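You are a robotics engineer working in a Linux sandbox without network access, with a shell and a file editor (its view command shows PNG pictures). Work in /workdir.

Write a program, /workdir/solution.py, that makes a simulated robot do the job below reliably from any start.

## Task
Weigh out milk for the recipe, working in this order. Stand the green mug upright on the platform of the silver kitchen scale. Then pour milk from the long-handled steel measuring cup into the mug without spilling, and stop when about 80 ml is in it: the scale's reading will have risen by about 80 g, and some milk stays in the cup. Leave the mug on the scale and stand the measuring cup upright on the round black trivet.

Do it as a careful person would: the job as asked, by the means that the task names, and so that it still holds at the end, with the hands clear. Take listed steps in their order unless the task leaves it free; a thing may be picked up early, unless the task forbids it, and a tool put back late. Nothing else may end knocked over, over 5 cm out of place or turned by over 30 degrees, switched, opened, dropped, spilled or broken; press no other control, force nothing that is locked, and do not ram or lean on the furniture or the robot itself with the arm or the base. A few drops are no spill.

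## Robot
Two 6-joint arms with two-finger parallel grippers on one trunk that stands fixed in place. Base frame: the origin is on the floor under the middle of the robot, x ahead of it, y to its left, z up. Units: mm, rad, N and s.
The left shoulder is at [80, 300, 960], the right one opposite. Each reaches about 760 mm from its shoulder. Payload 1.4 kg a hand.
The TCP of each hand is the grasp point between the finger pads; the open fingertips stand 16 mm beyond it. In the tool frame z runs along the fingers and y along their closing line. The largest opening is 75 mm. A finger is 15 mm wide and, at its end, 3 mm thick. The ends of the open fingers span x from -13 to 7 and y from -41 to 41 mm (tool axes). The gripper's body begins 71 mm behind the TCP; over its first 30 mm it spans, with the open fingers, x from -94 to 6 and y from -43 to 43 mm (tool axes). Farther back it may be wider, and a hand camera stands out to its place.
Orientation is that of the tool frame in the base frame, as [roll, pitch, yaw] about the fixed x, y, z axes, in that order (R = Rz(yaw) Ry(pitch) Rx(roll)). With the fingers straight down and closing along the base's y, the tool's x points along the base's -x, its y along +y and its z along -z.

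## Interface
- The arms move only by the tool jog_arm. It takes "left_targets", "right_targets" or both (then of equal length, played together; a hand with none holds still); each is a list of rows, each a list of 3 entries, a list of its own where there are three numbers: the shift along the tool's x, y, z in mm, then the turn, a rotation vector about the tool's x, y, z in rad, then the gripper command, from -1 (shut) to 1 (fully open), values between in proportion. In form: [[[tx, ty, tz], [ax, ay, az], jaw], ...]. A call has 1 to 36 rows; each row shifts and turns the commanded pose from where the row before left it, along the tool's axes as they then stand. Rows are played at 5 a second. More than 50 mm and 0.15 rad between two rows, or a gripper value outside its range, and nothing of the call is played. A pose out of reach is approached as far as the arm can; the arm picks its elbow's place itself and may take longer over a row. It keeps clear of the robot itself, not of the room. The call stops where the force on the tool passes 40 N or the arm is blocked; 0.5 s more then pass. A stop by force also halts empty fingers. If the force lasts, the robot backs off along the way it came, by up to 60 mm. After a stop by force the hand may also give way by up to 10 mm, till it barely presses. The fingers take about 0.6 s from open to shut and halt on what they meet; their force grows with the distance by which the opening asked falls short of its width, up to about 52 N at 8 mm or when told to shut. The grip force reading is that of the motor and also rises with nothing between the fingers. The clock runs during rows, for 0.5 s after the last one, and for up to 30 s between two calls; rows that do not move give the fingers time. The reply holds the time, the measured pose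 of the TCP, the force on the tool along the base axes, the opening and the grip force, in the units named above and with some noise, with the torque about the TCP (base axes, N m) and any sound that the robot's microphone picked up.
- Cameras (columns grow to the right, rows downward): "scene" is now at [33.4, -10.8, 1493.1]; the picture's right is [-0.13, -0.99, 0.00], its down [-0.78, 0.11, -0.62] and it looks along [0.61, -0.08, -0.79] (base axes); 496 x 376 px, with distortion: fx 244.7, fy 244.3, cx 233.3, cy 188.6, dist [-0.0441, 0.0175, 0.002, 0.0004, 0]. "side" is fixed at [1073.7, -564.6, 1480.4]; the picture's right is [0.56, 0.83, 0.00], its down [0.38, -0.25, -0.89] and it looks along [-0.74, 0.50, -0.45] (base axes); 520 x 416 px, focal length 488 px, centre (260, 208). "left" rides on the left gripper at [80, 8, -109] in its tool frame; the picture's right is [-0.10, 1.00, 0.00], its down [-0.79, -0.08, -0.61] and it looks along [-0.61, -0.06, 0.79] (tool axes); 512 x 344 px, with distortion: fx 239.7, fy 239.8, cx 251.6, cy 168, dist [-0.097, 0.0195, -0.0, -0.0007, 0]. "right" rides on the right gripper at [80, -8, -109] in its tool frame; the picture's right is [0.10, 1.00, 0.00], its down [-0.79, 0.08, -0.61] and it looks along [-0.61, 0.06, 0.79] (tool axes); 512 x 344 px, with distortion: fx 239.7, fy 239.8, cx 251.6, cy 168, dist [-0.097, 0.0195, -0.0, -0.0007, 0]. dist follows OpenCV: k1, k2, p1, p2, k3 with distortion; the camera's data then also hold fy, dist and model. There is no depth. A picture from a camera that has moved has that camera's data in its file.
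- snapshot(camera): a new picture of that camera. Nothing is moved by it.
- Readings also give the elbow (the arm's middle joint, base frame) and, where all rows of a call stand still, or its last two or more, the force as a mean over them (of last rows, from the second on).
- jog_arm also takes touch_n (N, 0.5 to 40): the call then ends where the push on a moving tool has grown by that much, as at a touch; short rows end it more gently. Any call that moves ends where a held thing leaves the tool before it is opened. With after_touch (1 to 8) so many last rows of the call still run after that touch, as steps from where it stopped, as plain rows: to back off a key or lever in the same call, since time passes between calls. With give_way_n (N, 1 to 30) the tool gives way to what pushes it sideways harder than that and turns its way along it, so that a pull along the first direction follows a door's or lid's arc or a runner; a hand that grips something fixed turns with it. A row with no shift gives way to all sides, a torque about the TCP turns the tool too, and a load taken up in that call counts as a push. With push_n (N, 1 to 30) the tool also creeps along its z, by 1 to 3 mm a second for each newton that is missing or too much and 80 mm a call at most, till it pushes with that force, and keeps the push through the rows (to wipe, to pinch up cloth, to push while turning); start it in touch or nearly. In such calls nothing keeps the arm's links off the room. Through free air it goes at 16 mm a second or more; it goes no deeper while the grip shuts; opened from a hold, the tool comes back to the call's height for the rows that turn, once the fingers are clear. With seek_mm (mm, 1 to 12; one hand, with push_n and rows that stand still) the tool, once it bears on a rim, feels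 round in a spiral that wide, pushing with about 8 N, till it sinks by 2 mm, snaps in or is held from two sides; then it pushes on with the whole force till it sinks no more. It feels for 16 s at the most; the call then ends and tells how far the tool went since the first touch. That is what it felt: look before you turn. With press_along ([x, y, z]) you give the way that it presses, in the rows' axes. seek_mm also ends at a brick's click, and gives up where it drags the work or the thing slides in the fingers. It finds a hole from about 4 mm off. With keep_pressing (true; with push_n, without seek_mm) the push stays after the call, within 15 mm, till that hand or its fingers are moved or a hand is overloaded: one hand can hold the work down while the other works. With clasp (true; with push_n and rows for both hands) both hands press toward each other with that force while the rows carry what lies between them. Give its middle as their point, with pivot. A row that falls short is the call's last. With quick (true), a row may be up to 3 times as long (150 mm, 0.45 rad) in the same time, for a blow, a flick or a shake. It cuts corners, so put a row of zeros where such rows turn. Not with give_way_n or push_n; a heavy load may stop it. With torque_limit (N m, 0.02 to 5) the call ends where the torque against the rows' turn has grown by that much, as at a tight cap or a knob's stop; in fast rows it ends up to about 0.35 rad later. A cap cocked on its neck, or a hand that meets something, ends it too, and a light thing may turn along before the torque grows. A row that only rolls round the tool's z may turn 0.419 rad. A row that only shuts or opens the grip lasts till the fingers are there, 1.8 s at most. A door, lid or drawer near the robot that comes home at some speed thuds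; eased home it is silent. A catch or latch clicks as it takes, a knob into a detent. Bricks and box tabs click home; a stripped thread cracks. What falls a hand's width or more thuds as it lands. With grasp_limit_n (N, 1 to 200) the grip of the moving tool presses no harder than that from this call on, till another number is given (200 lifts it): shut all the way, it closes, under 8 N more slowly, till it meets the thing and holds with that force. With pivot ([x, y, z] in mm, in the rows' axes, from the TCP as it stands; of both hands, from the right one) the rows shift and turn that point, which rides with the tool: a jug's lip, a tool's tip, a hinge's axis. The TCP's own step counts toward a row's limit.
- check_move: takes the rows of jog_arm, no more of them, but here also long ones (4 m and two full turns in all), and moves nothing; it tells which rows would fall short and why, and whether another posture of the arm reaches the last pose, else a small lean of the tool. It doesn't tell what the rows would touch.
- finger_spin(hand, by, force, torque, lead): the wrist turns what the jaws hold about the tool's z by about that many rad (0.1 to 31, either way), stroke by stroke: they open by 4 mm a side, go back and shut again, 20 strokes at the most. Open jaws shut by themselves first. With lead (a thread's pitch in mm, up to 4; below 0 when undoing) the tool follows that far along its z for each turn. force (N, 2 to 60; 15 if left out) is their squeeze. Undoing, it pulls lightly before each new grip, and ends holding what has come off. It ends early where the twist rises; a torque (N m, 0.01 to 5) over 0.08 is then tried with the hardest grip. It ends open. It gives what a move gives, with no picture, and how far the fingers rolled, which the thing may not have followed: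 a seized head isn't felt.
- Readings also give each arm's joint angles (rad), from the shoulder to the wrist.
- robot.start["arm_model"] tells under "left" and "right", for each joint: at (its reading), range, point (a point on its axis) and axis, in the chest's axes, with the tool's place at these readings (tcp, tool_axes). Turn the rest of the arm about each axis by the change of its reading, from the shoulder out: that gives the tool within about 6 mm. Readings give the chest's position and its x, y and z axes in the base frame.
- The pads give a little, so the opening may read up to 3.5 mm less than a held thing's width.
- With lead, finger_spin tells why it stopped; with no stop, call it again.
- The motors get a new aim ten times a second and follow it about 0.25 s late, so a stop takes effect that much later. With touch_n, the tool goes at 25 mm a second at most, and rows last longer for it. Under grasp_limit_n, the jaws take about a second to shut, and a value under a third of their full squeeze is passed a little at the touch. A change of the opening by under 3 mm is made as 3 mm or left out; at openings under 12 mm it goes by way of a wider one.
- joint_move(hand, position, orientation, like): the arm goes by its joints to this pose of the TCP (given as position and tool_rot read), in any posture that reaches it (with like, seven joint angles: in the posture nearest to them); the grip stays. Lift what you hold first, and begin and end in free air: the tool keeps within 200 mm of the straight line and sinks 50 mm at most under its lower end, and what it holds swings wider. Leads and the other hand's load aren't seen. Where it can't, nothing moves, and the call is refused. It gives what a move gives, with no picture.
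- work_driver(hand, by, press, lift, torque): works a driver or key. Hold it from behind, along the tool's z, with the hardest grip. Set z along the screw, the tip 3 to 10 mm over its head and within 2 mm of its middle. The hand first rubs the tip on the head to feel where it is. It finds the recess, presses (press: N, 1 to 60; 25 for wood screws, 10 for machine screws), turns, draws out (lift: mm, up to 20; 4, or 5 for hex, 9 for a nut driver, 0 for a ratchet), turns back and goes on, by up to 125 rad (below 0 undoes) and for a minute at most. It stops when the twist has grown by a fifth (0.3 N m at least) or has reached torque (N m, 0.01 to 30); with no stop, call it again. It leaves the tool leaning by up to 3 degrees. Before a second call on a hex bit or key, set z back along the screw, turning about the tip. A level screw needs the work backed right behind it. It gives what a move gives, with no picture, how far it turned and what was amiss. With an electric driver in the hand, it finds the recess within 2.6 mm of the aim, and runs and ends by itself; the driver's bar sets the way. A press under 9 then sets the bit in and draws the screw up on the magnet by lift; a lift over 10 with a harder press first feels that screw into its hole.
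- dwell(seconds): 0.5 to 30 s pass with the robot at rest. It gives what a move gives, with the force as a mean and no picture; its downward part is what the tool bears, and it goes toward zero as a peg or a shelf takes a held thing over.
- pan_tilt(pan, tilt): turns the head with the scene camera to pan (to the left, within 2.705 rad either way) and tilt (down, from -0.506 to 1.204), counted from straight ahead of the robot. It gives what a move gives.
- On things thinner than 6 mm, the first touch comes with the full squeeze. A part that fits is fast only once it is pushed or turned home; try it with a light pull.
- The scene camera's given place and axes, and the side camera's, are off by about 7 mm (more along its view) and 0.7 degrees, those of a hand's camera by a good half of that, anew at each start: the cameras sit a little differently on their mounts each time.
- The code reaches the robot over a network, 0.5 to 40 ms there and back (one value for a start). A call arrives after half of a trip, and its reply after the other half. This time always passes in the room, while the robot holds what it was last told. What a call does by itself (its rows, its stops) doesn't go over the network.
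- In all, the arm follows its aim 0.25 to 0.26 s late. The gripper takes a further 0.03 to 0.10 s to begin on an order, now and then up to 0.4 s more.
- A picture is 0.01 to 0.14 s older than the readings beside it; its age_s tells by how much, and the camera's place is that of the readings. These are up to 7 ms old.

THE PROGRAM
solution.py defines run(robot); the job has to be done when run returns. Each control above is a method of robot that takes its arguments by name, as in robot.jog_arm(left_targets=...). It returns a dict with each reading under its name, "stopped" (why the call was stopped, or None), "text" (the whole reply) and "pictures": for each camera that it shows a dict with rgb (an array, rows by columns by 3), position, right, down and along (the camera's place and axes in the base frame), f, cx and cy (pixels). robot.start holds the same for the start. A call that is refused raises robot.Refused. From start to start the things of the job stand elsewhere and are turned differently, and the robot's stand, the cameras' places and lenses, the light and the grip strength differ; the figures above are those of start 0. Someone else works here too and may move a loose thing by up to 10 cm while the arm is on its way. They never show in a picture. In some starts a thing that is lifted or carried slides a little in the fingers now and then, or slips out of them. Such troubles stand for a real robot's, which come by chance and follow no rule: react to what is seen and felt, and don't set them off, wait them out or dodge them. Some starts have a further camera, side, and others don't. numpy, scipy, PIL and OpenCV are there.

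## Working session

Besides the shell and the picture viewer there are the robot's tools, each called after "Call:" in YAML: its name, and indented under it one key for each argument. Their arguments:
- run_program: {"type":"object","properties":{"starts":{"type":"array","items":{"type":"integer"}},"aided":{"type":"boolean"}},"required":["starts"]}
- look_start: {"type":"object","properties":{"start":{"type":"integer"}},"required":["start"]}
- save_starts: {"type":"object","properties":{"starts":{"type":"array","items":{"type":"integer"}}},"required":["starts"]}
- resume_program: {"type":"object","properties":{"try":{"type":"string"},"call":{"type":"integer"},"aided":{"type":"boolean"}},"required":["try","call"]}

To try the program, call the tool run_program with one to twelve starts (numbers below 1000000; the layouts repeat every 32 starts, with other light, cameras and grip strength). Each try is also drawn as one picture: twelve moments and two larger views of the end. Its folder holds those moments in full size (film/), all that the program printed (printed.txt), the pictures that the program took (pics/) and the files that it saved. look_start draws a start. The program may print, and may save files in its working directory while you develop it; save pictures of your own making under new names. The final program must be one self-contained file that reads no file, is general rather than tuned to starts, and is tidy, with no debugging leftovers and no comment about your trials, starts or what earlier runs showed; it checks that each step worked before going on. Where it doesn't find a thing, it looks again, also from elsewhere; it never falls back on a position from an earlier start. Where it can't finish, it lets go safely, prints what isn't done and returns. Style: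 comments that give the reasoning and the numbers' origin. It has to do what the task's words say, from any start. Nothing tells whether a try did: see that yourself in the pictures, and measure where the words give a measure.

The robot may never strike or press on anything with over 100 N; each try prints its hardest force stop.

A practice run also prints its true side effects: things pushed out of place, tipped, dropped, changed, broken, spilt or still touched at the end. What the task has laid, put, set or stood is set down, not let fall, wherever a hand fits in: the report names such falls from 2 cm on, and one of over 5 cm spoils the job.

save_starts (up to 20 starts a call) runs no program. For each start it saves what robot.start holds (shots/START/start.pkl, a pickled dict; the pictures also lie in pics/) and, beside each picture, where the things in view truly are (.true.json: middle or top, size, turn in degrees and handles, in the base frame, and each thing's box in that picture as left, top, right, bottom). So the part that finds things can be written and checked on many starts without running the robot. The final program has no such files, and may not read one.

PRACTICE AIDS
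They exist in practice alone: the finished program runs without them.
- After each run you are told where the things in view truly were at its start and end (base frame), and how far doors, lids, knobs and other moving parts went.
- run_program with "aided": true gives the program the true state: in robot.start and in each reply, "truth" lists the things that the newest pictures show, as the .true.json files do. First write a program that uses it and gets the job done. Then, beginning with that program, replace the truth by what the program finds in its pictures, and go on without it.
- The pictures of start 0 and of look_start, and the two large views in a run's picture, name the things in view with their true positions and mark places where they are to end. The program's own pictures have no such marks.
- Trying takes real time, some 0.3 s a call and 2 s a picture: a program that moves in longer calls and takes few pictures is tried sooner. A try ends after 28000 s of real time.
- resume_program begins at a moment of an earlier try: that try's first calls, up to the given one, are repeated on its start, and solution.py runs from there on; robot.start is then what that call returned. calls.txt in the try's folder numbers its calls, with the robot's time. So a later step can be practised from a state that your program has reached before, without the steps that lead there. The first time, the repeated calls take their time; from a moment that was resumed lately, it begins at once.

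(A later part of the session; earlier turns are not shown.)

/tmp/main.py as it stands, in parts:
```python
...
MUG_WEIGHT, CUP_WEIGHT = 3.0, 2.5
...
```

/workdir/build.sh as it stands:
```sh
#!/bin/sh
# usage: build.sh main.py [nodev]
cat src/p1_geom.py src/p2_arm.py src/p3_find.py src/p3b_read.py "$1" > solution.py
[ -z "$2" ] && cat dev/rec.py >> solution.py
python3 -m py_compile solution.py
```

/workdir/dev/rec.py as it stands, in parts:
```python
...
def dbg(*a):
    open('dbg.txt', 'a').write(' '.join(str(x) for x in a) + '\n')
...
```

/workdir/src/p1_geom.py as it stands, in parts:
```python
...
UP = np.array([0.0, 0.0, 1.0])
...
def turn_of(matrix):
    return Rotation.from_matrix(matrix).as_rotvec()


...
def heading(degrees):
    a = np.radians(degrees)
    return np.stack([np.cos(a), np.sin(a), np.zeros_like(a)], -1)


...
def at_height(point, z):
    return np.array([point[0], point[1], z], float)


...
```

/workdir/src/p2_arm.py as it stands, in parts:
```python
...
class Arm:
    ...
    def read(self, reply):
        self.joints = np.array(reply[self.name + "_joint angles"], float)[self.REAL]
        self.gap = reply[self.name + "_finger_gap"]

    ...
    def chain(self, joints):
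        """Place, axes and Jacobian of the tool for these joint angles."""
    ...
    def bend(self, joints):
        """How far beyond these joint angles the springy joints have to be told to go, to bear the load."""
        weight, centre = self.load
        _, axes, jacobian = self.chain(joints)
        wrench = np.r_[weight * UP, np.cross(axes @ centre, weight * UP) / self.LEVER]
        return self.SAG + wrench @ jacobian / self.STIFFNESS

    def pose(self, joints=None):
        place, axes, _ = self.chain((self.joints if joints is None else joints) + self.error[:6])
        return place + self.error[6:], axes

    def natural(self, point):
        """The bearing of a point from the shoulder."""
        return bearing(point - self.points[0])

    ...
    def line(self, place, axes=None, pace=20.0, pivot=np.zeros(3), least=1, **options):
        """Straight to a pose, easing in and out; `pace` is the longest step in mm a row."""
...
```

```bash
cd /workdir; cat src/p3_find.py src/p3b_read.py dev/rec.py; cat dev/sum.sh; cat dev/ed.py; cat dev/mkres.py; ls dev; ./build.sh src/p4_job.py
```

```text
COUNTER = 900.0
MUG_RADIUS, MUG_HEIGHT = 39.0, 95.0
CUP_RADIUS, CUP_HEIGHT = 38.5, 51.0
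CUP_FOOT, TAPER = 36.0, 0.02
SCALE_HALF, SCALE_TOP = np.array([110.0, 85.0]), 918.0


def shade(view):
    return np.sqrt(view.grey) / 0.6


def greenness(view):
    colours = view.rgb / np.median(view.rgb[::4, ::4] / (view.grey[::4, ::4, None] + 1.0), (0, 1))
    red, green, blue = np.moveaxis(np.float32(colours), -1, 0)
    return (green - (red + blue) / 2) * 110 / np.median(view.grey)


def fit_mug(view, base, reach, rise, lean=np.eye(3), loose=False):
    """The middle of the mug's base, by the edges of its green wall and white mouth; if `loose`, also its lean."""
    green, light = greenness(view) / 5, shade(view)
    for _ in range(2):
        eye = (view.place - base) @ lean
        edge = np.degrees(np.arccos(min(0.95, MUG_RADIUS / np.hypot(*eye[:2]))))
        near, far, sides = (heading(bearing(eye) + angles) @ lean.T for angles in (
            np.linspace(-0.8, 0.8, 20) * edge, np.linspace(100, 260, 20), np.repeat([-edge, edge], 16)))
        up = lean @ UP
        levels = np.tile(np.linspace(10, MUG_HEIGHT - 6, 16), 2)[:, None] * up
        outlines = [Outline(green, MUG_RADIUS * sides + levels, sides, up),
                    Outline(green, (MUG_RADIUS - 1) * near + MUG_HEIGHT * up, up, np.cross(up, near)),
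                    Outline(green, (MUG_RADIUS - 2) * near, -up, np.cross(up, near))]
        if eye[2] > MUG_HEIGHT + 15:
            outlines.append(Outline(light, (MUG_RADIUS - 1) * far + MUG_HEIGHT * up, far, np.cross(up, far)))
        base, more, quality = fit_outlines(view, outlines, base, reach, rise, step=max(2.0, max(reach, rise) / 10),
                                           hinges=(0, 1) if loose else ())
        lean, reach, rise = more @ lean, min(reach, 4), min(rise, 4)
    return base, lean, quality


def fit_standing_mug(view, base, lean, reach):
    """The mug standing upright or, as with one side up on the scale, leaning by about 17 degrees."""
    upright = lean[2, 2] > 0.99
    fit = fit_mug(view, base, reach, min(reach, 24), lean, loose=not upright)
    if upright and quality_of(fit) < 0.66:
        leans = [turn(0.3 * way) for way in ring(1.0, 8)]
        other = max((fit_mug(view, base + 56 * UP - 47 * lean[:, 2], reach, min(reach, 24), lean, loose=True)
                     for lean in leans), key=quality_of)
        if other[1][2, 2] < 0.98 and quality_of(other) > quality_of(fit) + 0.1:
            return other
    return fit


def fit_cup(view, guess, reach, rise):
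    circle = ring(CUP_RADIUS)
    return fit_outlines(view, [Outline(shade(view), circle + CUP_HEIGHT * UP, circle)], guess, reach, rise)


def fit_held_cup(view, base, lean, reach):
    """The middle of the cup's base, seen from below: by its dark outline, two sides and the base's far half."""
    dark, up, eye = -shade(view), lean @ UP, (view.place - base) @ lean
    edge = np.degrees(np.arccos(CUP_FOOT / np.hypot(*eye[:2])))
    circle, sides = (heading(bearing(eye) + angles) @ lean.T for angles in (
        np.linspace(edge + 5, 355 - edge, 32), np.repeat([-edge, edge], 14)))
    levels = np.tile(np.linspace(5, 42, 14), 2)[:, None]
    outlines = [Outline(dark, (CUP_FOOT - 0.7) * circle, circle - up, np.cross(up, circle)),
                Outline(dark, (CUP_FOOT + TAPER * levels) * sides + levels * up, sides, up)]
    return fit_outlines(view, outlines, base, reach, reach, step=min(3.0, reach / 4), blurs=(2.0, 1.4, 1.0))


def rounded_box(half, radius, step=7.0):
    points, outward = [], []
    for side in range(4):
        normal, along = heading(90.0 * side), heading(90.0 * side + 90)
        out, wide = half[side % 2], half[1 - side % 2] - radius
        for normals, places in ((np.tile(normal, (len(span(wide, step)), 1)), span(wide, step)),
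                                (heading(90.0 * side + np.array([22.0, 45.0, 68.0])), np.full(3, wide))):
            points.append((out - radius) * normal + places[:, None] * along + radius * normals)
            outward.append(normals)
    return np.vstack(points), np.vstack(outward)


TRIVET_RADIUS, TRIVET_TOP = 90.0, 918.0
BEARINGS = np.arange(-180.0, 180.0, 5)
WORKTOP = grid(np.arange(300.0, 790.0, 6), np.arange(-650.0, 560.0, 6), [COUNTER])


def near(point, reach):
    return at_height(point, COUNTER) + grid(span(reach, 6), span(reach, 6), [0.0])


def mean_over(view, image, places, spots):
    """For each place, the image's mean over these spots about it; unseen spots count as the image's median."""
    at = view.project(places[:, None] + spots)
    seen = sample(view.free, at)
    return np.mean(sample(np.float32(image), at) * seen + np.median(image) * (1 - seen), -1)


def quality_of(fit):
    return fit[-1]


def peaks(places, scores, count=4, spacing=50.0):
    found = []
    while len(found) < count and np.isfinite(scores.max()):
        found.append(places[scores.argmax()])
        scores = np.where(np.linalg.norm(places - found[-1], axis=1) < spacing, -np.inf, scores)
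    return found


def find_mug(view, places=WORKTOP):
    green = np.clip(greenness(view) / 20, 0, 1)
    toward = unit((view.place - places) * [1, 1, 0])
    frames = np.stack([toward, np.cross(UP, toward), np.broadcast_to(UP, toward.shape)], 1)
    levels = np.array([20.0, 50.0, 80.0])[:, None, None] * UP
    wall = (MUG_RADIUS * heading(span(50, 25)) + levels).reshape(-1, 3)
    around = np.vstack([(ring(54, 4)[1::2] + levels).reshape(-1, 3), ring(20, 4) + MUG_HEIGHT * UP, [[56, 0, 0]]])
    scores = mean_over(view, green, places, wall @ frames) - mean_over(view, green, places, around @ frames)
    return max((fit_mug(view, place, 10, 0) for place in peaks(places, scores, 2)), key=quality_of)


def mug_handle(view, base):
    """For each of BEARINGS, how much green outside the mug's wall a handle that points there would cover."""
    green = np.clip(greenness(view) / 15, 0, 1) - 0.35
    body = np.zeros(green.shape, np.float32)
    hull = cv2.convexHull(np.int32(view.project(mug_points(base, 2.0)).round()))
    cv2.fillConvexPoly(body, hull, 1.0)
    arc = np.radians(span(75, 10))
    loops = base + heading(BEARINGS)[:, None] * (38 + 34 * np.cos(arc))[:, None] + (52 + 30 * np.sin(arc))[:, None] * UP
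    return sample(green * (1 - body) * view.free, view.project(loops)).sum(1)


def mug_points(base, margin=0.0):
    circle = ring(MUG_RADIUS + margin, 24)
    return base + np.vstack([circle - margin * UP, circle + (MUG_HEIGHT + margin) * UP])


def fit_trivet(view, base, reach, rise):
    circle = ring(TRIVET_RADIUS)
    levels = np.where(circle @ (base - view.place) > 0, 17.0, 4.0)[:, None] * UP
    return fit_outlines(view, [Outline(-shade(view), circle + levels, circle)], base, reach, rise, blurs=(2.0, 1.2))


def find_trivet(view, places=WORKTOP, rise=0):
    light = np.log(view.grey + 10)
    top = (TRIVET_TOP - COUNTER) * UP
    inside = np.max([mean_over(view, light, places, part + top) for part in ring(70, 20).reshape(4, 5, 3)], 0)
    around = np.array([mean_over(view, light, places, part) for part in ring(108, 24).reshape(6, 4, 3)])
    scores = np.sort(around, 0)[1:4].mean(0) - inside
    fits = [fit_trivet(view, place, 15 + rise, rise) for place in peaks(places, scores, 4, 90)]
    place, _, quality = max(fits, key=quality_of)
    return at_height(place, TRIVET_TOP), quality


def find_cup(view, places=WORKTOP):
    light = np.log(view.grey + 30)
    top = CUP_HEIGHT * UP
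    inside = np.vstack([ring(10, 3), ring(24, 9)]) + top
    scores = mean_over(view, light, places, inside) - mean_over(view, light, places, ring(50, 16) + top)
    fits = []
    for place in peaks(places, scores, 6):
        base, _, rim = fit_cup(view, place, 9, 0)
        handle, ridge = cup_handle(view, base)
        fits.append((base, handle, rim * ridge))
    return max(fits, key=quality_of)


DISPLAY, DISPLAY_HALF = np.array([-86.0, 0.0, 0.0]), np.array([12.0, 30.0])
BUTTON, BUTTON_RADIUS = np.array([-86.0, -55.0, 1.0]), 9.0


def fit_scale(view, middle, yaw, reach, rise):
    axes, light, circle = turn(UP * np.radians(yaw)).T, shade(view) * 1.5, ring(BUTTON_RADIUS, 24)
    (edge, out), (frame, beside) = rounded_box(SCALE_HALF, 16), rounded_box(DISPLAY_HALF, 2, 6.0)
    outlines = [Outline(light, edge @ axes, out @ axes, either=True),
                Outline(light, (DISPLAY + frame) @ axes, beside @ axes, either=True),
                Outline(-light, (BUTTON + circle) @ axes, circle @ axes)]
    middle, more, quality = fit_outlines(view, outlines, middle, reach, rise, blurs=(2.0, 1.5, 1.0), hinges=(2,))
    return middle, yaw + bearing(more[:, 0]), quality


def display_tint(view, middles, yaw=0.0):
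    """How much greener the display's place is than the steel beside it."""
    green, axes = np.clip(greenness(view), -20, 20), turn(UP * np.radians(yaw)).T
    inside = grid([-7.0, 0.0, 7.0], [-25.0, -21.0, 21.0, 25.0], [0.0])
    beside = np.vstack([grid([22.0, 40.0], span(60, 20), [0.0]), grid([-6.0, 6.0], [-74.0, 45.0, 65.0], [0.0])])
    return (mean_over(view, green, middles, (DISPLAY + inside) @ axes)
            - mean_over(view, green, middles, (DISPLAY + beside) @ axes))


def find_scale(view, places=WORKTOP):
    light = np.log(view.grey + 10)
    grain = np.abs(cv2.GaussianBlur(light, (0, 0), 0.7) - cv2.medianBlur(light, 5))
    grain = np.log(cv2.GaussianBlur(grain, (0, 0), 1.5) + 0.003)
    places = places + (SCALE_TOP - COUNTER) * UP
    inside = grid(np.linspace(-55, 90, 5), span(64, 32), [0.0])
    around = np.array([mean_over(view, grain, places, side)
                       for side in np.array_split(rounded_box(SCALE_HALF + 8, 16, 30.0)[0], 4)])
    scores = np.sort(around, 0)[:2].mean(0) - mean_over(view, grain, places, inside)
    scores += np.clip(display_tint(view, places), 0, 10) / 20
    middle, yaw, quality = fit_scale(view, places[scores.argmax()], 0.0, 15, 0)
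    return middle, yaw, quality * np.clip(display_tint(view, middle[None], yaw)[0] / 5, 0, 1)


def cup_handle(view, base):
    """The bearing of the cup's handle: the spoke at the rim's height that stands out most from both its sides."""
    yaws = np.arange(-180.0, 180.0, 1.5)
    spokes = base + CUP_HEIGHT * UP + heading(yaws)[:, None] * np.arange(48.0, 122.0, 4)[:, None]
    left, middle, right = (sample(shade(view), view.project(spokes + side * heading(yaws + 90)[:, None]))
                           for side in (14, 0, -14))
    ridge = np.maximum(np.minimum(middle - left, middle - right), np.minimum(left - middle, right - middle))
    scores = np.tanh(ridge / 2).mean(1)
    return yaws[scores.argmax()], scores.max()


GLYPHS = {
    "0": [[(11, 25), (6, 23), (4.5, 13.5), (6, 4), (11, 2), (16, 4), (17.5, 13.5), (16, 23), (11, 25)]],
    "1": [[(4, 21), (11, 25), (12, 25), (12, 2)], [(4, 2), (19, 2)]],
    "2": [[(4, 20), (6, 24), (11, 25), (16, 24), (17, 19), (14, 14), (7, 8), (4, 2), (18, 2)]],
    "3": [[(4, 21), (7, 24), (11, 25), (16, 23), (17, 19), (14, 15), (10, 14), (15, 13), (18, 8), (16, 3), (11, 2), (6, 3), (4, 6)]],
    "4": [[(15, 2), (15, 25), (13, 25), (3, 8), (20, 8)]],
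    "5": [[(17, 25), (6, 25), (5, 14), (11, 16), (16, 14), (18, 9), (16, 4), (11, 2), (6, 3), (4, 6)]],
    "6": [[(17, 22), (12, 25), (7, 23), (4, 14), (6, 5), (11, 2), (16, 4), (18, 9), (16, 14), (11, 16), (5, 12)]],
    "7": [[(4, 25), (18, 25), (12, 14), (9, 2)]],
    "8": [[(11, 14), (6, 16), (5, 21), (8, 25), (14, 25), (17, 21), (16, 16), (11, 14), (5, 11), (4, 6), (8, 2), (14, 2), (18, 6), (17, 11), (11, 14)]],
    "9": [[(5, 5), (10, 2), (15, 4), (18, 13), (16, 22), (11, 25), (6, 23), (4, 18), (6, 13), (11, 11), (17, 15)]],
    "g": [[(18, 19), (18, -2), (16, -6), (11, -7), (6, -5)], [(17, 15), (11, 19), (6, 17), (4, 11), (6, 4), (11, 2), (17, 6)]],
}
CELL, DOT, STROKE = (22, 36), 0.52, 3.5


def glyph(sign, blur):
    fine = np.zeros((4 * CELL[1], 4 * CELL[0]), np.uint8)
    for stroke in GLYPHS[sign]:
        points = np.array(stroke) * [1, -1] + [0, 25 if sign == "g" else 31]
        cv2.polylines(fine, [np.int32(64 * points)], False, 255, int(4 * STROKE), cv2.LINE_AA, 4)
    coarse = cv2.resize(np.float32(fine), CELL, interpolation=cv2.INTER_AREA)
    return cv2.filter2D(coarse, -1, blur, borderType=cv2.BORDER_CONSTANT)


def read_display(view, middle, yaw):
    """How well each number from 0 to 999 matches the display, as a mean correlation of its three digits."""
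    down, right = np.meshgrid(span(42, 1), span(72, 1), indexing="ij")
    spots = DISPLAY - DOT * np.dstack([down, right, 0 * down])
    pixels = view.project(middle + spots @ turn(UP * np.radians(yaw)).T)
    ink = -cv2.remap((view.grey / 255) ** GAMMA, np.float32(pixels), None, cv2.INTER_CUBIC)
    around = pixels[30:55, 60:85] - pixels[42, 72]
    blur = np.exp(-0.5 * np.sum(around ** 2, -1) / SIGMA ** 2)
    match = {sign: cv2.matchTemplate(ink, glyph(sign, blur / blur.sum()), cv2.TM_CCOEFF_NORMED) for sign in GLYPHS}
    digits = np.array([cv2.dilate(match[str(digit)], np.ones((SLACK, SLACK))) for digit in range(10)])
    best, unit_at = digits.max(0), 7 * CELL[0] // 2
    text = match["g"][6:, unit_at:] + sum(best[:-6, k * CELL[0]:k * CELL[0] - unit_at] for k in range(3))
    row, column = np.unravel_index(text.argmax(), text.shape)
    hundreds, tens, ones = (digits[:, row, column + k * CELL[0]] for k in range(3))
    return (hundreds[:, None, None] + tens[:, None] + ones).ravel() / 3
GAMMA, SIGMA, SLACK = 1.5, 0.8, 3


import pickle as _pickle
np.set_printoptions(precision=1, suppress=True, linewidth=200)
_LOG = []; _JOB = []
def dbg(*a):
    open('dbg.txt', 'a').write(' '.join(str(x) for x in a) + '\n')
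def keep(tag, view, **extra):
    _LOG.append(('view', tag, dict(view.__dict__, grey=None, free=view.free > 0.5), extra))
def _plain(d):
    return {k: v for k, v in d.items() if isinstance(v, (np.ndarray, float, int, str, np.floating)) or v is None or k in ('told', 'load', 'source', 'tip')}
def _state():
    if not _JOB or not hasattr(_JOB[0], 'right'): return None
    j = _JOB[0]; return _pickle.dumps((_plain(j.__dict__), _plain(j.left.__dict__), _plain(j.right.__dict__)))
_init = Job.__init__
def _spy(self, robot): _JOB[:] = [self]; _init(self, robot)
Job.__init__ = _spy
def truth(robot):
    t = {x['name']: x for x in robot.last.get('truth', [])[::-1]}; out = {}
    if 'mug' in t: m = t['mug']; out['mug'] = at_height(np.array(m['centre']) - 19 * heading(m['yaw']), m['foot_top_z'][0])
    if 'measuring cup' in t: out['cup'] = t['measuring cup']
    return out
def cup_truth(c, way):
    u = np.sin(np.radians(c['tilt'])) * heading(way) + np.cos(np.radians(c['tilt'])) * UP
    h = heading(c['yaw']); h = unit(h - UP * (h @ u) / u[2]); return np.array(c['centre']) - 43.5 * h - 26 * u, np.c_[h, np.cross(u, h), u]
def true_heel(job):
    t = truth(job.robot)
    if 'cup' not in t or 'mug' not in t or not hasattr(job, 'way'): return ''
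    B, R = cup_truth(t['cup'], job.way); w = heading(job.way); s = np.radians(t['cup']['tilt'])
    heel = B + 36 * (np.cos(s) * w - np.sin(s) * UP) - t['mug'] - 95 * UP
    r = np.array([w, np.cross(UP, w), UP]) @ heel; r[0] += 25.5 * np.sin(max(s, np.radians(25)))
    return 'TRUE tilt %d mid/lat/h %s' % (t['cup']['tilt'], r)
class _Rec:
    def __init__(s, robot): s._r = robot; s.start = robot.start; s.Refused = robot.Refused; s.n = 0; s.last = robot.start
    def __getattr__(s, name):
        f = getattr(s._r, name)
        def g(**k):
            r = f(**k); s.n += 1; _LOG.append(('call', name, k, {a: b for a, b in r.items() if a != 'pictures'}, _state())); s.last = r
            if r['stopped']: dbg('STOP', s.n, r['stopped'])
            if 'sound' in r['text'] or 'hear' in r['text']: dbg('SOUND', s.n, [l for l in r['text'].split('\n') if 'sound' in l or 'hear' in l])
            return r
        return g
def resumed(robot, blob, start0):
    job = Job.__new__(Job); _JOB[:] = [job]; a, l, r = _pickle.loads(blob); job.__dict__.update(a); job.robot = robot
    now = robot.start; robot.start = dict(_pickle.loads(start0), **now)
    for name, d in (('left', l), ('right', r)):
        arm = Arm(robot, name); j, g = arm.joints, arm.gap; arm.__dict__.update(d); arm.joints, arm.gap = j, g; setattr(job, name, arm)
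    return job
_run = run
def run(robot):
    try: _run(_Rec(robot))
    finally: _pickle.dump(_LOG, open('log.pkl', 'wb'))
#!/bin/sh
for r in "$@"; do for d in /workdir/runs/$r*; do echo "== $(basename $d)"; grep -E "TROUBLE|STOP|SOUND|^poured|^trivet|^lift|slack" $d/dbg.txt | cut -c1-150 | uniq -w 12 -c | awk '{$1=$1};1'| tr '\n' ';'; echo; grep TRUE $d/dbg.txt | sed 's/.*tilt//; s/mid.lat.h//; s/[][]/ /g' | awk '$1>=24{n++; if(n==1){a=b=$2;c=e=$3;f=g=$4}; if($2<a)a=$2; if($2>b)b=$2; if($3<c)c=$3; if($3>e)e=$3; if($4<f)f=$4; if($4>g)g=$4; t=$1} END{print "  mid",a,b,"lat",c,e,"h",f,g,"tilt",t}'; done; done
def sub(f,a,b):
    s=open(f).read(); assert s.count(a)==1,(f,a,s.count(a)); open(f,'w').write(s.replace(a,b))
def cut(f,a,z,b):
    s=open(f).read(); i=s.index(a); j=s.index(z,i) if z else len(s); open(f,'w').write(s[:i]+b+s[j:])
G,A,F,R,J=('/workdir/src/'+n+'.py' for n in ('p1_geom','p2_arm','p3_find','p3b_read','p4_job'))
# usage: mkres.py run call exp.py  -> solution.py that resumes with the job's state
import sys,pickle,subprocess,re
run,call,exp=sys.argv[1],int(sys.argv[2]),sys.argv[3]
L=[e for e in pickle.load(open(f'/workdir/runs/{run}/log.pkl','rb')) if e[0]=='call']
s0=pickle.load(open('/workdir/shots/0/start.pkl','rb')); s0={k:s0[k] for k in ('arm_model','chest position')}
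print('call',call,L[call-1][1],L[call-1][3].get('clock'))
src=''.join(open('/workdir/src/'+f).read() for f in ('p1_geom.py','p2_arm.py','p3_find.py','p3b_read.py','p4_job.py'))
src+=open(exp).read()+'\n\ndef run(robot):\n    main(resumed(robot, %r, %r), robot)\n'%(L[call-1][4],pickle.dumps(s0))
open('/workdir/solution.py','w').write(src+open('/workdir/dev/rec.py').read())
a.png
base.py
base2.py
dbg.py
dry.py
ed.py
kin.py
labels.py
lib.py
m0.png
m1.png
m2.png
m3.png
mkres.py
mont.py
rec.py
show.py
sum.sh
summ.py
t1.py
t10.py
t11.py
t12.py
t13.py
t14.py
t15.py
t16.py
t17.py
t18.py
t19.py
t2.py
t20.py
t21.py
t22.py
t23.py
t24.py
t25.py
t26.py
t27.py
t28.py
t29.py
t3.py
t30.py
t31.py
t32.py
t33.py
t34.py
t35.py
t36.py
t37.py
t38.py
t39.py
t4.py
t40.py
t41.py
t42.py
t5.py
t6.py
t7.py
t8.py
t9.py
tile.py
vis0.py
```

```bash
cd /workdir; cat dev/lib.py; cat dev/show.py; cat dev/t42.py; cat dev/t41.py; ls runs | tail -40
```

```text
for f in ('src/p1_geom.py','src/p2_arm.py','src/p3_find.py','src/p3b_read.py','dev/dbg.py'): exec(open('/workdir/'+f).read())
def dbg(*a): pass
def views(run,tag=None):
    out=[]
    for e in pickle.load(open(f'/workdir/runs/{run}/log.pkl','rb')):
        if e[0]=='view' and (tag is None or e[1] in tag.split()):
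            v=View.__new__(View); v.__dict__.update(e[2]); v.free=np.float32(v.free); v.grey=cv2.cvtColor(v.rgb,cv2.COLOR_RGB2GRAY).astype(np.float32); v.tag=e[1]; v.x=e[3]; out.append(v)
    return out
def cam_axes(name):
    s=1 if name=='left' else -1
    return Rotation.from_matrix(np.array([[-.1*s,1,0],[-.79,-.08*s,-.61],[-.61,-.06*s,.79]]).T).as_matrix(),np.array([80,8*s,-109.])
def tool_of(v,name):
    a,p=cam_axes(name); R=v.axes@a.T; return v.place-R@p,R
DEBUG=True
import json,glob
def pic(path):
    d=json.load(open(path[:-4]+'.json')); d['rgb']=cv2.imread(path)[:,:,::-1].copy(); return View(d)
def scene(path):
    v=pic(path); f=square_up(v); v.swing(turn(f[0]),v.place); return v
def timeline(run,tag):
    """views with the job state (dict, left Arm, right Arm) at their time"""
    class R: start=pickle.load(open('/workdir/shots/%d/start.pkl'%(int(run.split('start')[1])%32),'rb'))
    out=[]; st=None; vs=iter(views(run)); last={}
    for e in pickle.load(open(f'/workdir/runs/{run}/log.pkl','rb')):
        if e[0]=='call': st=e[4] or st; last.update(e[3])
        else:
            v=next(vs)
            if v.tag in tag.split():
                j,l,r=pickle.loads(st); L,Rr=Arm(R,'left'),Arm(R,'right'); L.__dict__.update(l); Rr.__dict__.update(r)
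                if 'left_finger_gap' in last: L.read(last); Rr.read(last)
                v.job,v.L,v.R,v.last=j,L,Rr,dict(last); out.append(v)
    return out
import sys
exec(open('/workdir/dev/lib.py').read())
out,sc,nc=sys.argv[1],float(sys.argv[2]),int(sys.argv[3]); ims=[]
for spec in sys.argv[4:]:
    run,tags=spec.split(':')[:2]; vs=views(run,tags.replace(',',' '))
    if spec.count(':')==2: vs=[vs[int(i)] for i in spec.split(':')[2].split(',') if int(i)<len(vs)]
    for v in vs:
        im=big(v,sc); cv2.putText(im,run+' '+v.tag+' '+str(v.x.get('angle','')),(4,14),0,0.45,(0,255,255)); ims.append(im)
cv2.imwrite(out,tile(ims,nc))
import sys
exec(open('/workdir/dev/lib.py').read())
run=sys.argv[1]; lo,hi=int(sys.argv[2]),int(sys.argv[3])
L=[e for e in pickle.load(open(f'/workdir/runs/{run}/log.pkl','rb')) if e[0]=='call']
class R: start=pickle.load(open('/workdir/shots/0/start.pkl','rb'))
for i in range(lo-1,hi):
    e=L[i]
    if e[1]=='jog_arm' and 'left_targets' in e[2]:
        l=pickle.loads(e[4])[1]; a=Arm(R,'left'); a.__dict__.update(l); r=e[3]
        q=np.array(r['left_joint angles'])[Arm.REAL]
        print(i+1,len(e[2]['left_targets']),'dt %.1f'%(r['clock']-max([x[3].get('clock',0) for x in L[:i]]+[0])),'q',q.round(2),'q-goal',np.degrees(q-l['goal']).round(1),'told-q',np.degrees(l['told']-q).round(1),(a.chain(q)[0]-a.chain(l['goal'])[0]).round(),r['left_ft_force'],r['left_finger_gap'],'STOP' if r['stopped'] else '')
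        if r['stopped'] and len(sys.argv)>4: print([x for x in r['text'].split('\n') if not x.startswith(('left_','right_','truth','chest','head','clock'))][:6])
print(np.array(R.start['arm_model']['left']['range']).round(2).tolist())
exec(open('/workdir/dev/lib.py').read())
class R: start=pickle.load(open('/workdir/shots/0/start.pkl','rb'))
out=[]
for f in sorted(glob.glob('/workdir/runs/02[1-9]*/log.pkl')):
    L=[e for e in pickle.load(open(f,'rb')) if e[0]=='call']; prev=None
    for i,e in enumerate(L):
        if e[1]=='jog_arm' and 'left_targets' in e[2]:
            l=pickle.loads(e[4])[1]; a=Arm(R,'left'); a.__dict__.update(l)
            q=np.array(e[3]['left_joint angles'])[Arm.REAL]; p,A,_=a.chain(q); t,T,_=a.chain(l['told']); g=a.chain(l['goal'])[0]
            rec=(np.linalg.norm(t-p),np.degrees(np.linalg.norm(turn_of(T@A.T))),f.split('/')[3],i+1,len(e[2]['left_targets']),np.degrees(l['told']-q).round(1),np.degrees(l['told']-l['goal']).round(1),(t-g).round(),e[3]['left_ft_force'],'%.1f'%(e[3]['clock']-max([x[3].get('clock',0) for x in L[:i]]+[0])))
            if e[3]['stopped']:
                if 'blocked' in e[3]['stopped']: print('STOP %.0f %.1f'%rec[:2],*rec[2:]); print(e[3]['text'][:200].replace('\n','|') if len(out)<100 else '')
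                break
            out.append(rec)
for k in (0,1):
    for r in sorted(out,key=lambda r:-r[k])[:7]: print('%.0f %.1f'%r[:2],*r[2:])
012_start3
012_start5
013_start3
013_start5
014_start5
014_start7
015_start5
016_start5
017_start7
018_start0
018_start3
018_start30
018_start5
019_start1
019_start10
019_start2
019_start30
019_start5
019_start7
020_start10
021_start10
021_start14
021_start16
021_start3
021_start30
021_start7
022_start10
022_start11
022_start12
022_start13
022_start15
022_start17
022_start18
022_start19
022_start4
022_start6
022_start8
022_start9
023_start19
024_start13
```

```bash
cd /workdir; python3 dev/t41.py; python3 dev/t42.py 022_start10 55 85 x | cut -c1-260
```

```text
STOP 62 9.9 021_start10 81 5 [-0.2 -2.1 -1.5 -5.4 -0.3 -1.5] [-0.1 -1.7 -1.6 -3.3 -0.3 -1.1] [-6.  7. 47.] [-0.1, -0.8, -0.5] 2.3
clock: 162.4|left_position: [529.0, -188.7, 1132.8]|left_tool_rot: [1.414, 0.15, 0.319]|left_ft_force: [-0.1, -0.8, -0.5]|left_wrist_torque: [-0.05, 0.01, -0.01]|left_finger_gap: 2.2|left_grip_force: 
STOP 49 7.6 022_start10 70 28 [ 0.  -1.8 -1.1 -4.2  0.  -2. ] [ 0.  -1.1 -1.1 -2.6 -0.1 -1.5] [-5.  2. 33.] [-1.3, 0.4, -1.3] 6.7

STOP 19 4.3 022_start19 56 12 [ 0.1 -0.1 -0.4 -3.2 -0.2 -1.7] [ 0.2  0.   0.  -1.6 -0.2 -0.3] [-2. -3.  6.] [0.2, 0.5, -0.6] 3.4

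114 19.9 023_start19 31 16 [ -0.8  -8.1   1.7 -13.9  -1.5   2.9] [ 0.  -0.4  0.   0.   0.   0. ] [-1. -0.  3.] [2.6, 0.8, -3.0] 3.7
103 19.2 023_start19 30 1 [ 0.2  4.2  1.8 13.4  1.7 -3. ] [0. 0. 0. 0. 0. 0.] [0. 0. 0.] [-12.6, 0.1, 19.6] 0.8
99 18.5 023_start19 29 1 [ 0.3  4.   1.8 13.   1.7 -2.9] [0. 0. 0. 0. 0. 0.] [0. 0. 0.] [-11.7, 0.3, 19.4] 0.7
95 17.6 023_start19 28 1 [ 0.2  3.8  1.7 12.2  1.7 -2.8] [0. 0. 0. 0. 0. 0.] [0. 0. 0.] [-12.1, 0.1, 18.6] 0.7
89 16.4 023_start19 27 1 [ 0.2  3.8  1.7 11.1  1.8 -2.6] [0. 0. 0. 0. 0. 0.] [0. 0. 0.] [-11.4, 0.1, 17.7] 0.7
84 15.3 023_start19 26 1 [ 0.3  3.8  1.7 10.   1.8 -2.4] [0. 0. 0. 0. 0. 0.] [0. 0. 0.] [-11.0, 1.0, 17.9] 0.8
79 14.5 023_start19 25 1 [ 0.3  3.4  1.6  9.7  1.7 -2.3] [0. 0. 0. 0. 0. 0.] [0. 0. 0.] [-11.1, 0.3, 18.2] 0.7
114 19.9 023_start19 31 16 [ -0.8  -8.1   1.7 -13.9  -1.5   2.9] [ 0.  -0.4  0.   0.   0.   0. ] [-1. -0.  3.] [2.6, 0.8, -3.0] 3.7
103 19.2 023_start19 30 1 [ 0.2  4.2  1.8 13.4  1.7 -3. ] [0. 0. 0. 0. 0. 0.] [0. 0. 0.] [-12.6, 0.1, 19.6] 0.8
99 18.5 023_start19 29 1 [ 0.3  4.   1.8 13.   1.7 -2.9] [0. 0. 0. 0. 0. 0.] [0. 0. 0.] [-11.7, 0.3, 19.4] 0.7
95 17.6 023_start19 28 1 [ 0.2  3.8  1.7 12.2  1.7 -2.8] [0. 0. 0. 0. 0. 0.] [0. 0. 0.] [-12.1, 0.1, 18.6] 0.7
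89 16.4 023_start19 27 1 [ 0.2  3.8  1.7 11.1  1.8 -2.6] [0. 0. 0. 0. 0. 0.] [0. 0. 0.] [-11.4, 0.1, 17.7] 0.7
84 15.3 023_start19 26 1 [ 0.3  3.8  1.7 10.   1.8 -2.4] [0. 0. 0. 0. 0. 0.] [0. 0. 0.] [-11.0, 1.0, 17.9] 0.8
79 14.5 023_start19 25 1 [ 0.3  3.4  1.6  9.7  1.7 -2.3] [0. 0. 0. 0. 0. 0.] [0. 0. 0.] [-11.1, 0.3, 18.2] 0.7
55 7 dt 2.0 q [ 0.51  0.55  1.27  0.14  1.07 -1.77] q-goal [-0.1 -0.4 -0.1 -0.3 -0.   0.2] told-q [ 0.2  0.9 -0.3 -0.2 -0.2 -0.5] [0. 1. 6.] [-3.7, 2.2, -1.2] 36.7 
57 11 dt 3.1 q [ 0.44  0.59  1.26  0.14  1.41 -1.7 ] q-goal [-0.1 -0.2 -0.1  0.2 -0.4 -0.2] told-q [-0.1  0.7 -0.3  0.1  0.6  0.5] [-0. -0.  2.] [-6.8, 3.9, -1.6] 36.7 
59 4 dt 1.8 q [ 0.45  0.6   1.53 -0.32  1.43 -1.66] q-goal [ 0.  -0.2 -0.1  0.1  0.2 -0.1] told-q [ 0.1  0.7  0.5 -0.6 -0.   0.4] [0. 1. 2.] [4.9, -2.4, 3.0] 36.7 
61 3 dt 1.4 q [ 0.47  0.65  1.63 -0.55  1.44 -1.65] q-goal [-0.1 -0.   0.   0.  -0.  -0. ] told-q [ 0.3  0.6  0.4 -0.5  0.2  0.3] [0. 1. 0.] [0.8, 0.6, 2.1] 36.7 
63 11 dt 3.0 q [ 0.5   0.76  1.68 -0.84  1.47 -1.68] q-goal [ 0.  -0.3 -0.   0.2  0.1 -0.2] told-q [ 0.1  0.9  0.5 -0.7  0.1 -0.1] [-0. -0.  3.] [0.1, 0.3, 1.3] 36.7 
64 1 dt 0.8 q [ 0.5   0.77  1.68 -0.85  1.47 -1.67] q-goal [ 0.   0.   0.1 -0.2 -0.   0. ] told-q [ 0.1  0.7  0.4 -0.4  0.2  0.1] [-0. -0.  0.] [-2.4, 1.8, 3.4] 36.7 
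65 13 dt 3.1 q [ 0.51  0.92  1.38 -0.7   1.48 -1.67] q-goal [-0.  -0.3  0.  -0.3 -0.1 -0.1] told-q [ 0.2  0.8 -0.5  0.6  0.3  0.2] [-0. -0.  4.] [-5.0, 3.8, 0.8] 36.7 
66 1 dt 0.8 q [ 0.51  0.92  1.38 -0.7   1.48 -1.67] q-goal [-0.  -0.   0.  -0.3 -0.3 -0.1] told-q [ 0.2  0.7 -0.5  0.8  0.5  0.3] [-0. -0.  1.] [-7.2, 4.2, 2.7] 36.7 
68 4 dt 1.7 q [ 0.51  0.93  1.38 -0.69  1.48 -1.67] q-goal [-0.   0.3  0.   0.6  0.   0.1] told-q [ 0.2  0.4 -0.5 -0.1  0.3  0.1] [ 0.  0. -6.] [-3.3, 3.1, 0.4] 14.0 
69 12 dt 2.9 q [ 0.51  0.96  1.4  -0.87  1.46 -1.59] q-goal [ 0.1 -0.1  0.3  1.8 -0.3  0.6] told-q [ 0.   0.2 -0.3 -3.3  0.  -0.9] [-1. -2. -9.] [-4.1, 1.9, -0.9] 3.6 
70 28 dt 6.7 q [ 0.51  0.49  1.6  -0.58  1.47 -1.6 ] q-goal [-0.   0.7  0.   1.6 -0.2  0.4] told-q [ 0.  -1.8 -1.1 -4.2  0.  -2. ] [  3.  -2. -15.] [-1.3, 0.4, -1.3] 3.6 STOP
["left joints allow a turn about the tool's z of: [0.349, -3.491]", 'stops so far: 1', 'stopped in row 28 (left hand): the arm was blocked; the commanded pose is now the measured one']
71 34 dt 7.4 q [ 0.77  0.7   1.21 -0.49  1.11 -1.61] q-goal [-0.1 -0.9 -0.8 -0.3 -0.1 -0.3] told-q [ 0.1 -0.3 -0.4 -2.6  0.  -1.2] [-2.  3. 19.] [-3.3, 2.8, 0.3] 3.2 
73 20 dt 4.8 q [ 0.74  0.7   1.17 -0.57  1.13 -1.36] q-goal [-0.2 -0.7 -0.9  0.  -0.4 -0.4] told-q [ 0.2 -0.5 -0.2 -2.9  0.3 -1. ] [-2.  3. 17.] [5.3, -5.2, -0.1] 3.2 
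75 10 dt 3.6 q [ 0.76  0.7   1.3  -0.66  1.14 -1.34] q-goal [-0.1 -0.5 -1.1  2.7 -0.2  0.9] told-q [ 0.3 -0.2  0.4 -6.   0.3 -1.9] [1. 0. 3.] [0.6, 0.8, 0.5] 3.2 STOP
["left joints allow a turn about the tool's z of: [0.698, -3.316]", 'stops so far: 2', 'stopped in row 10 (left hand): the arm was blocked; the commanded pose is now the measured one']
76 1 dt 0.8 q [ 0.76  0.72  1.33 -0.71  1.14 -1.35] q-goal [-0.1  0.4  0.8 -0.   0.   0.2] told-q [ 0.1 -0.1 -0.2 -3.   0.1 -1.7] [  1.  -0. -11.] [-0.7, 2.0, -1.3] 3.2 
77 3 dt 1.6 q [ 0.76  0.72  1.32 -0.66  1.14 -1.33] q-goal [-0.1  0.5  0.2  2.4 -0.1  1. ] told-q [ 0.1 -1.7 -1.3 -5.3 -0.  -2.4] [  3.  -2. -18.] [0.3, 0.7, -1.3] 3.2 STOP
["left joints allow a turn about the tool's z of: [0.698, -3.316]", 'stops so far: 3', 'stopped in row 3 (left hand): the arm was blocked; the commanded pose is now the measured one']
78 4 dt 1.9 q [ 0.75  0.72  1.33 -0.67  1.14 -1.33] q-goal [-0.2  0.5  0.4  2.  -0.2  1. ] told-q [ 0.2 -1.8 -1.6 -4.9  0.1 -2.4] [  4.  -1. -19.] [0.3, 0.1, -1.2] 3.2 STOP
["left joints allow a turn about the tool's z of: [0.698, -3.316]", 'stops so far: 4', 'stopped in row 4 (left hand): the arm was blocked; the commanded pose is now the measured one']
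79 4 dt 1.9 q [ 0.76  0.72  1.31 -0.65  1.14 -1.34] q-goal [-0.1  0.5 -0.7  3.3 -0.1  0.8] told-q [ 0.1 -1.8 -0.5 -6.2 -0.  -2.1] [  4.  -2. -15.] [-1.2, 0.7, -0.2] 3.2 STOP
["left joints allow a turn about the tool's z of: [0.698, -3.316]", 'stops so far: 5', 'stopped in row 4 (left hand): the arm was blocked; the commanded pose is now the measured one']
80 1 dt 1.2 q [ 0.75  0.72  1.33 -0.65  1.14 -1.34] q-goal [-0.2  0.5  0.6  3.3 -0.1  0.8] told-q [ 0.3 -2.  -0.2 -6.4  0.1 -2.3] [  4.  -1. -25.] [-0.3, 0.6, -1.3] 3.2 STOP
["left joints allow a turn about the tool's z of: [0.698, -3.316]", 'stops so far: 6', 'stopped in row 1 (left hand): the arm was blocked; the commanded pose is now the measured one']
81 6 dt 2.2 q [ 0.76  0.7   1.31 -0.62  1.14 -1.33] q-goal [ 0.1 -0.5  0.6 -0.9  0.1  0.2] told-q [-0.1 -0.7 -1.8 -2.  -0.2 -1.6] [-2.  1.  5.] [0.0, -0.7, -0.4] 3.2 STOP
["left joints allow a turn about the tool's z of: [0.698, -3.316]", 'stops so far: 7', 'stopped in row 6 (left hand): the arm was blocked; the commanded pose is now the measured one']
82 35 dt 7.6 q [ 0.51  0.72  1.28 -0.56  1.46 -1.6 ] q-goal [ 0.  -0.9 -0.7  0.4 -0.4 -0.1] told-q [-0.  -0.3 -0.4 -3.1  0.2 -1.4] [-2.  0. 15.] [1.6, -1.6, -1.1] 3.2 
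83 5 dt 2.1 q [ 0.51  0.72  1.28 -0.52  1.46 -1.59] q-goal [ 0.1 -0.7 -0.8  2.5 -0.3  0.8] told-q [-0.1 -0.5 -0.3 -5.1  0.2 -2.4] [-2. -2.  4.] [-0.4, 0.2, -0.5] 3.6 STOP
["left joints allow a turn about the tool's z of: [0.349, -3.491]", 'stops so far: 8', 'stopped in row 5 (left hand): the arm was blocked; the commanded pose is now the measured one']
84 33 dt 7.1 q [ 0.51  0.93  1.4  -0.88  1.47 -1.6 ] q-goal [ 0.1 -1.1 -0.1  0.3  0.1  0.1] told-q [-0.1  0.3 -0.5 -3.3 -0.  -2. ] [-1. -1. 12.] [-2.0, 0.8, 0.1] 3.6 
85 9 dt 2.4 q [ 0.51  0.97  1.4  -0.92  1.47 -1.6 ] q-goal [ 0.1 -0.9  0.2  0.1  0.1  0. ] told-q [-0.1  0.1 -0.7 -3.2 -0.  -1.9] [-1. -1.  9.] [-3.6, 2.0, 0.2] 3.6 
[[-2.58, 3.02], [-1.54, 2.06], [0.0, 0.0], [0.03, 3.05], [-1.54, 1.54], [0.03, 3.11], [-2.06, 2.06]]
```

```bash
cd /workdir; cat > src/expE.py <<'EOF'
def main(job, robot):
    arm = job.left
    place, axes = arm.pose(arm.goal)
    arm.load = CUP_WEIGHT, arm.held if arm.held is not None else axes.T @ (job.cup + 12 * UP - place)
    def show(tag):
        p, A, _ = arm.chain(arm.joints); t, T, _ = arm.chain(arm.told)
        dbg(tag, 'told-q', np.degrees(arm.told - arm.joints), 'q-goal', np.degrees(arm.joints - arm.goal), t - p, np.degrees(np.linalg.norm(turn_of(T @ A.T))).round(1), robot.last['left_ft_force'], robot.last['clock'])
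    def jm(extra):
        arm.told = arm.goal + arm.bend(arm.goal) + extra
        p, A, _ = arm.chain(arm.told)
        try:
            r = robot.joint_move(hand='left', position=p.tolist(), orientation=Rotation.from_matrix(A).as_euler('xyz').tolist(), like=np.insert(arm.told, 2, 0).tolist())
            arm.read(r); dbg([x for x in r['text'].split('\n') if not x.startswith(('left_','right_','truth','chest','head','clock'))][:4])
        except robot.Refused as e: dbg('refused', e)
    up = -arm.FRICTION * [0, 1, 1, 1, 0, 1]
    try: arm.line(at_height(place, 1100) - 60 * heading(arm.natural(place)), pace=10)
    except Trouble as e: dbg(e)
    show('lift')
    goal = arm.goal.copy()
    for name, mode in (('plain', {}), ('quick', dict(quick=True)), ('touch', dict(touch_n=40)), ('give', dict(give_way_n=30)), ('torque', dict(torque_limit=5)), ('pivot', dict(pivot=[0, 0, 0])), ('after', dict(touch_n=40, after_touch=1))):
        arm.goal = goal.copy()
        jm(-up); show('jm down')
        place, axes, _ = arm.chain(arm.told)
        to = arm.goal + arm.bend(arm.goal) + 2 * up
        ahead, aa, _ = arm.chain(to)
        row = [((axes.T @ (ahead - place)) / 3).tolist(), (turn_of(axes.T @ aa) / 3).tolist(), -1]
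        try:
            r = robot.jog_arm(left_targets=[row] * 3, **mode); arm.read(r); arm.told = to
        except robot.Refused as e: dbg('refused', e)
        show(name)
    jm(2 * up); show('jm up')
    jm(4 * up); show('jm up2')
EOF
python3 dev/mkres.py 022_start10 69 src/expE.py
```

```text
call 69 jog_arm 132.4
```

Call:
resume_program:
  try: "022_start10"
  call: 69
  aided: true

```text
start 10: the program ran to its end; ended at 158 s after 17 calls; force stops 0; side effects: cup is still touched; picture: runs/025_start10/film.png
truly, at the start (base frame, mm): mug middle [550.0, -336.0, 947.0], turned 9.0 degrees; kitchen scale pan top [638.0, -100.0, 918.0], turned -90.0 degrees; measuring cup middle [709.0, 23.0, 926.0], turned -90.0 degrees; trivet top [470.0, 192.0, 918.0], turned -46.0 degrees; trivet middle [470.0, 192.0, 909.0], turned -46.0 degrees; kitchen scale tare button middle [534.0, -155.0, 919.0], slid to -0.0 (shut 0.0, open 2.0); top right drawer unit drawer middle [609.0, -250.0, 781.0], slid to 0.0 (shut 0.0, open 475.0); kitchen scale middle [620.0, -100.0, 909.0], turned -90.0 degrees; second right drawer unit drawer middle [609.0, -250.0, 637.0], slid to 0.0 (shut 0.0, open 475.0); right base cupboard door middle [409.0, 151.0, 511.0], turned to 0.0 degrees (shut 0.0, open 108.0)
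truly, at the end (base frame, mm): mug middle [647.0, -110.0, 965.0], turned 2.0 degrees; kitchen scale pan top [638.0, -100.0, 918.0], turned -90.0 degrees; measuring cup middle [654.0, 50.0, 1107.0], turned -89.0 degrees; trivet top [470.0, 192.0, 918.0], turned -46.0 degrees; kitchen scale tare button middle [534.0, -155.0, 919.0], slid to -0.0 (shut 0.0, open 2.0); kitchen scale middle [620.0, -100.0, 909.0], turned -90.0 degrees; top right drawer unit drawer middle [609.0, -250.0, 781.0], slid to 0.0 (shut 0.0, open 475.0); herb jar lid middle [884.0, 193.0, 1028.0], turned 11.0 degrees; trivet middle [470.0, 192.0, 909.0], turned -46.0 degrees; herb jar middle [884.0, 193.0, 967.0], turned 11.0 degrees; second right drawer unit drawer middle [609.0, -250.0, 637.0], slid to 0.0 (shut 0.0, open 475.0); crumb tub middle [772.0, 325.0, 926.0], turned -73.0 degrees; lid middle [1020.0, -90.0, 1054.0], turned -80.0 degrees; topping canister lid middle [977.0, 229.0, 1011.0], turned -70.0 degrees; breadcrumb canister lid middle [1050.0, 20.0, 1019.0], turned -100.0 degrees; jar of pasta sauce middle [1020.0, -90.0, 979.0], turned -80.0 degrees
truly, parts that move: kitchen scale tare button slides from 0 (shut) to 2 (open) mm: -0 at the start, -0 to -0 on the way, -0 at the end; top right drawer unit drawer slides from 0 (shut) to 475 (open) mm: 0 at the start, 0 to 0 on the way, 0 at the end; second right drawer unit drawer slides from 0 (shut) to 475 (open) mm: 0 at the start, 0 to 0 on the way, 0 at the end; right base cupboard door turns from 0 (shut) to 108 (open) degrees: 0 at the start, 0 to 0 on the way, 0 at the end
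```

```bash
cd /workdir; cat runs/025*/dbg.txt | cut -c1-220
```

```text
STOP 1 stopped in row 26 (left hand): the arm was blocked; the commanded pose is now the measured one
lift told-q [ 0.   0.   0.  -2.2 -0.1 -1.3] q-goal [-0.1  0.6  0.3  1.4 -0.2  0.4] [-1.   0.1 10.4] 2.7 [0.3, 0.6, -0.4] 138.7
['stops so far: 1']
jm down told-q [ 0.  -1.1 -0.8 -3.1 -0.1 -1.5] q-goal [-0.   0.5  0.1  0.9 -0.   0.3] [-4.6  2.  33. ] 5.4 [2.4, -1.1, -3.0] 139.5
STOP 3 stopped in row 3 (left hand): the arm was blocked; the commanded pose is now the measured one
plain told-q [ 0.  -1.9 -2.  -5.3 -0.1 -2.3] q-goal [-0.  -0.1  0.   1.8 -0.   0.2] [-8.7  4.3 60.9] 9.7 [0.2, 1.4, -0.8] 141.1
['stops so far: 2']
jm down told-q [ 0.  -0.5 -0.6 -3.  -0.1 -1.4] q-goal [-0.  -0.2 -0.   0.8 -0.   0.1] [-2.8  1.1 23.6] 4.4 [2.5, -1.5, 0.4] 141.8
STOP 5 stopped in row 3 (left hand): the arm was blocked; the commanded pose is now the measured one
quick told-q [ 0.  -2.  -2.  -5.1 -0.1 -2.3] q-goal [-0.  -0.   0.   1.7 -0.   0.1] [-8.9  4.4 61. ] 9.6 [-0.6, 1.5, -0.8] 143.5
['stops so far: 3']
jm down told-q [ 0.  -0.6 -0.7 -3.  -0.1 -1.3] q-goal [-0.  -0.1  0.   0.7 -0.   0. ] [-3.1  1.2 25. ] 4.5 [4.0, -2.5, 0.2] 144.2
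STOP 7 stopped in row 3 (left hand): the arm was blocked; the commanded pose is now the measured one
touch told-q [ 0.  -1.6 -2.1 -5.3  0.  -2.4] q-goal [-0.  -0.4  0.1  1.8 -0.2  0.3] [-7.6  4.1 58.3] 9.5 [-0.1, 0.1, -0.5] 146.6
['stops so far: 4']
jm down told-q [ 0.  -0.3 -0.8 -3.1  0.  -1.4] q-goal [-0.  -0.3  0.1  0.9 -0.2  0.1] [-2.3  1.1 24.3] 4.6 [-3.6, 2.8, -1.0] 147.3
STOP 9 stopped in row 3 (left hand): the arm was blocked; the commanded pose is now the measured one
give told-q [-0.1 -1.7 -1.8 -5.1 -0.1 -2.4] q-goal [ 0.1 -0.3 -0.1  1.7 -0.   0.3] [-7.7  5.2 56.6] 9.2 [-1.0, 0.6, 0.2] 148.9
['stops so far: 5']
jm down told-q [ 0.1 -0.3 -0.5 -3.   0.  -1.4] q-goal [-0.1 -0.3 -0.1  0.7 -0.2  0.1] [-2.7  0.7 21.2] 4.2 [-0.3, 0.3, -0.3] 149.7
STOP 11 stopped in row 3 (left hand): the arm was blocked; the commanded pose is now the measured one
torque told-q [-0.1 -1.8 -1.9 -5.  -0.1 -2.7] q-goal [ 0.1 -0.2 -0.   1.5 -0.   0.6] [-7.9  5.2 58.3] 9.4 [0.2, 0.3, -0.6] 151.4
['stops so far: 6']
jm down told-q [ 0.  -0.5 -0.6 -2.9  0.  -1.5] q-goal [-0.  -0.2 -0.   0.6 -0.2  0.3] [-2.7  1.3 23. ] 4.3 [0.4, -0.1, -2.3] 152.1
STOP 13 stopped in row 3 (left hand): the arm was blocked; the commanded pose is now the measured one
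pivot told-q [-0.1 -1.9 -1.8 -5.  -0.1 -2.6] q-goal [ 0.1 -0.1 -0.1  1.6 -0.   0.4] [-8.3  5.5 58.7] 9.4 [-0.4, 0.0, -0.2] 153.8
['stops so far: 7']
jm down told-q [ 0.  -0.6 -0.5 -3.1 -0.1 -1.4] q-goal [-0.  -0.1 -0.1  0.9 -0.   0.2] [-3.3  1.3 24.4] 4.6 [1.0, -0.5, -1.5] 154.5
STOP 15 stopped in row 3 (left hand): the arm was blocked; the commanded pose is now the measured one
after told-q [ 0.  -1.7 -2.  -5.  -0.1 -2.6] q-goal [-0.  -0.3  0.   1.5 -0.   0.4] [-8.1  3.9 57.4] 9.3 [0.4, 1.1, -0.8] 156.8
['stops so far: 8']
jm up told-q [ 0.  -1.6 -1.2 -3.5 -0.1 -1.2] q-goal [-0.  -0.4 -0.8  0.1 -0.  -0.9] [-7.6  3.7 42.4] 6.6 [1.3, -0.4, -3.7] 157.6
['stops so far: 8']
jm up2 told-q [-0.1 -1.9 -1.2 -3.1 -0.2 -1.5] q-goal [ 0.1 -1.  -1.6 -1.1  0.1 -1.2] [-9.4  5.8 44.2] 6.6 [0.0, -0.5, -3.4] 158.3
```

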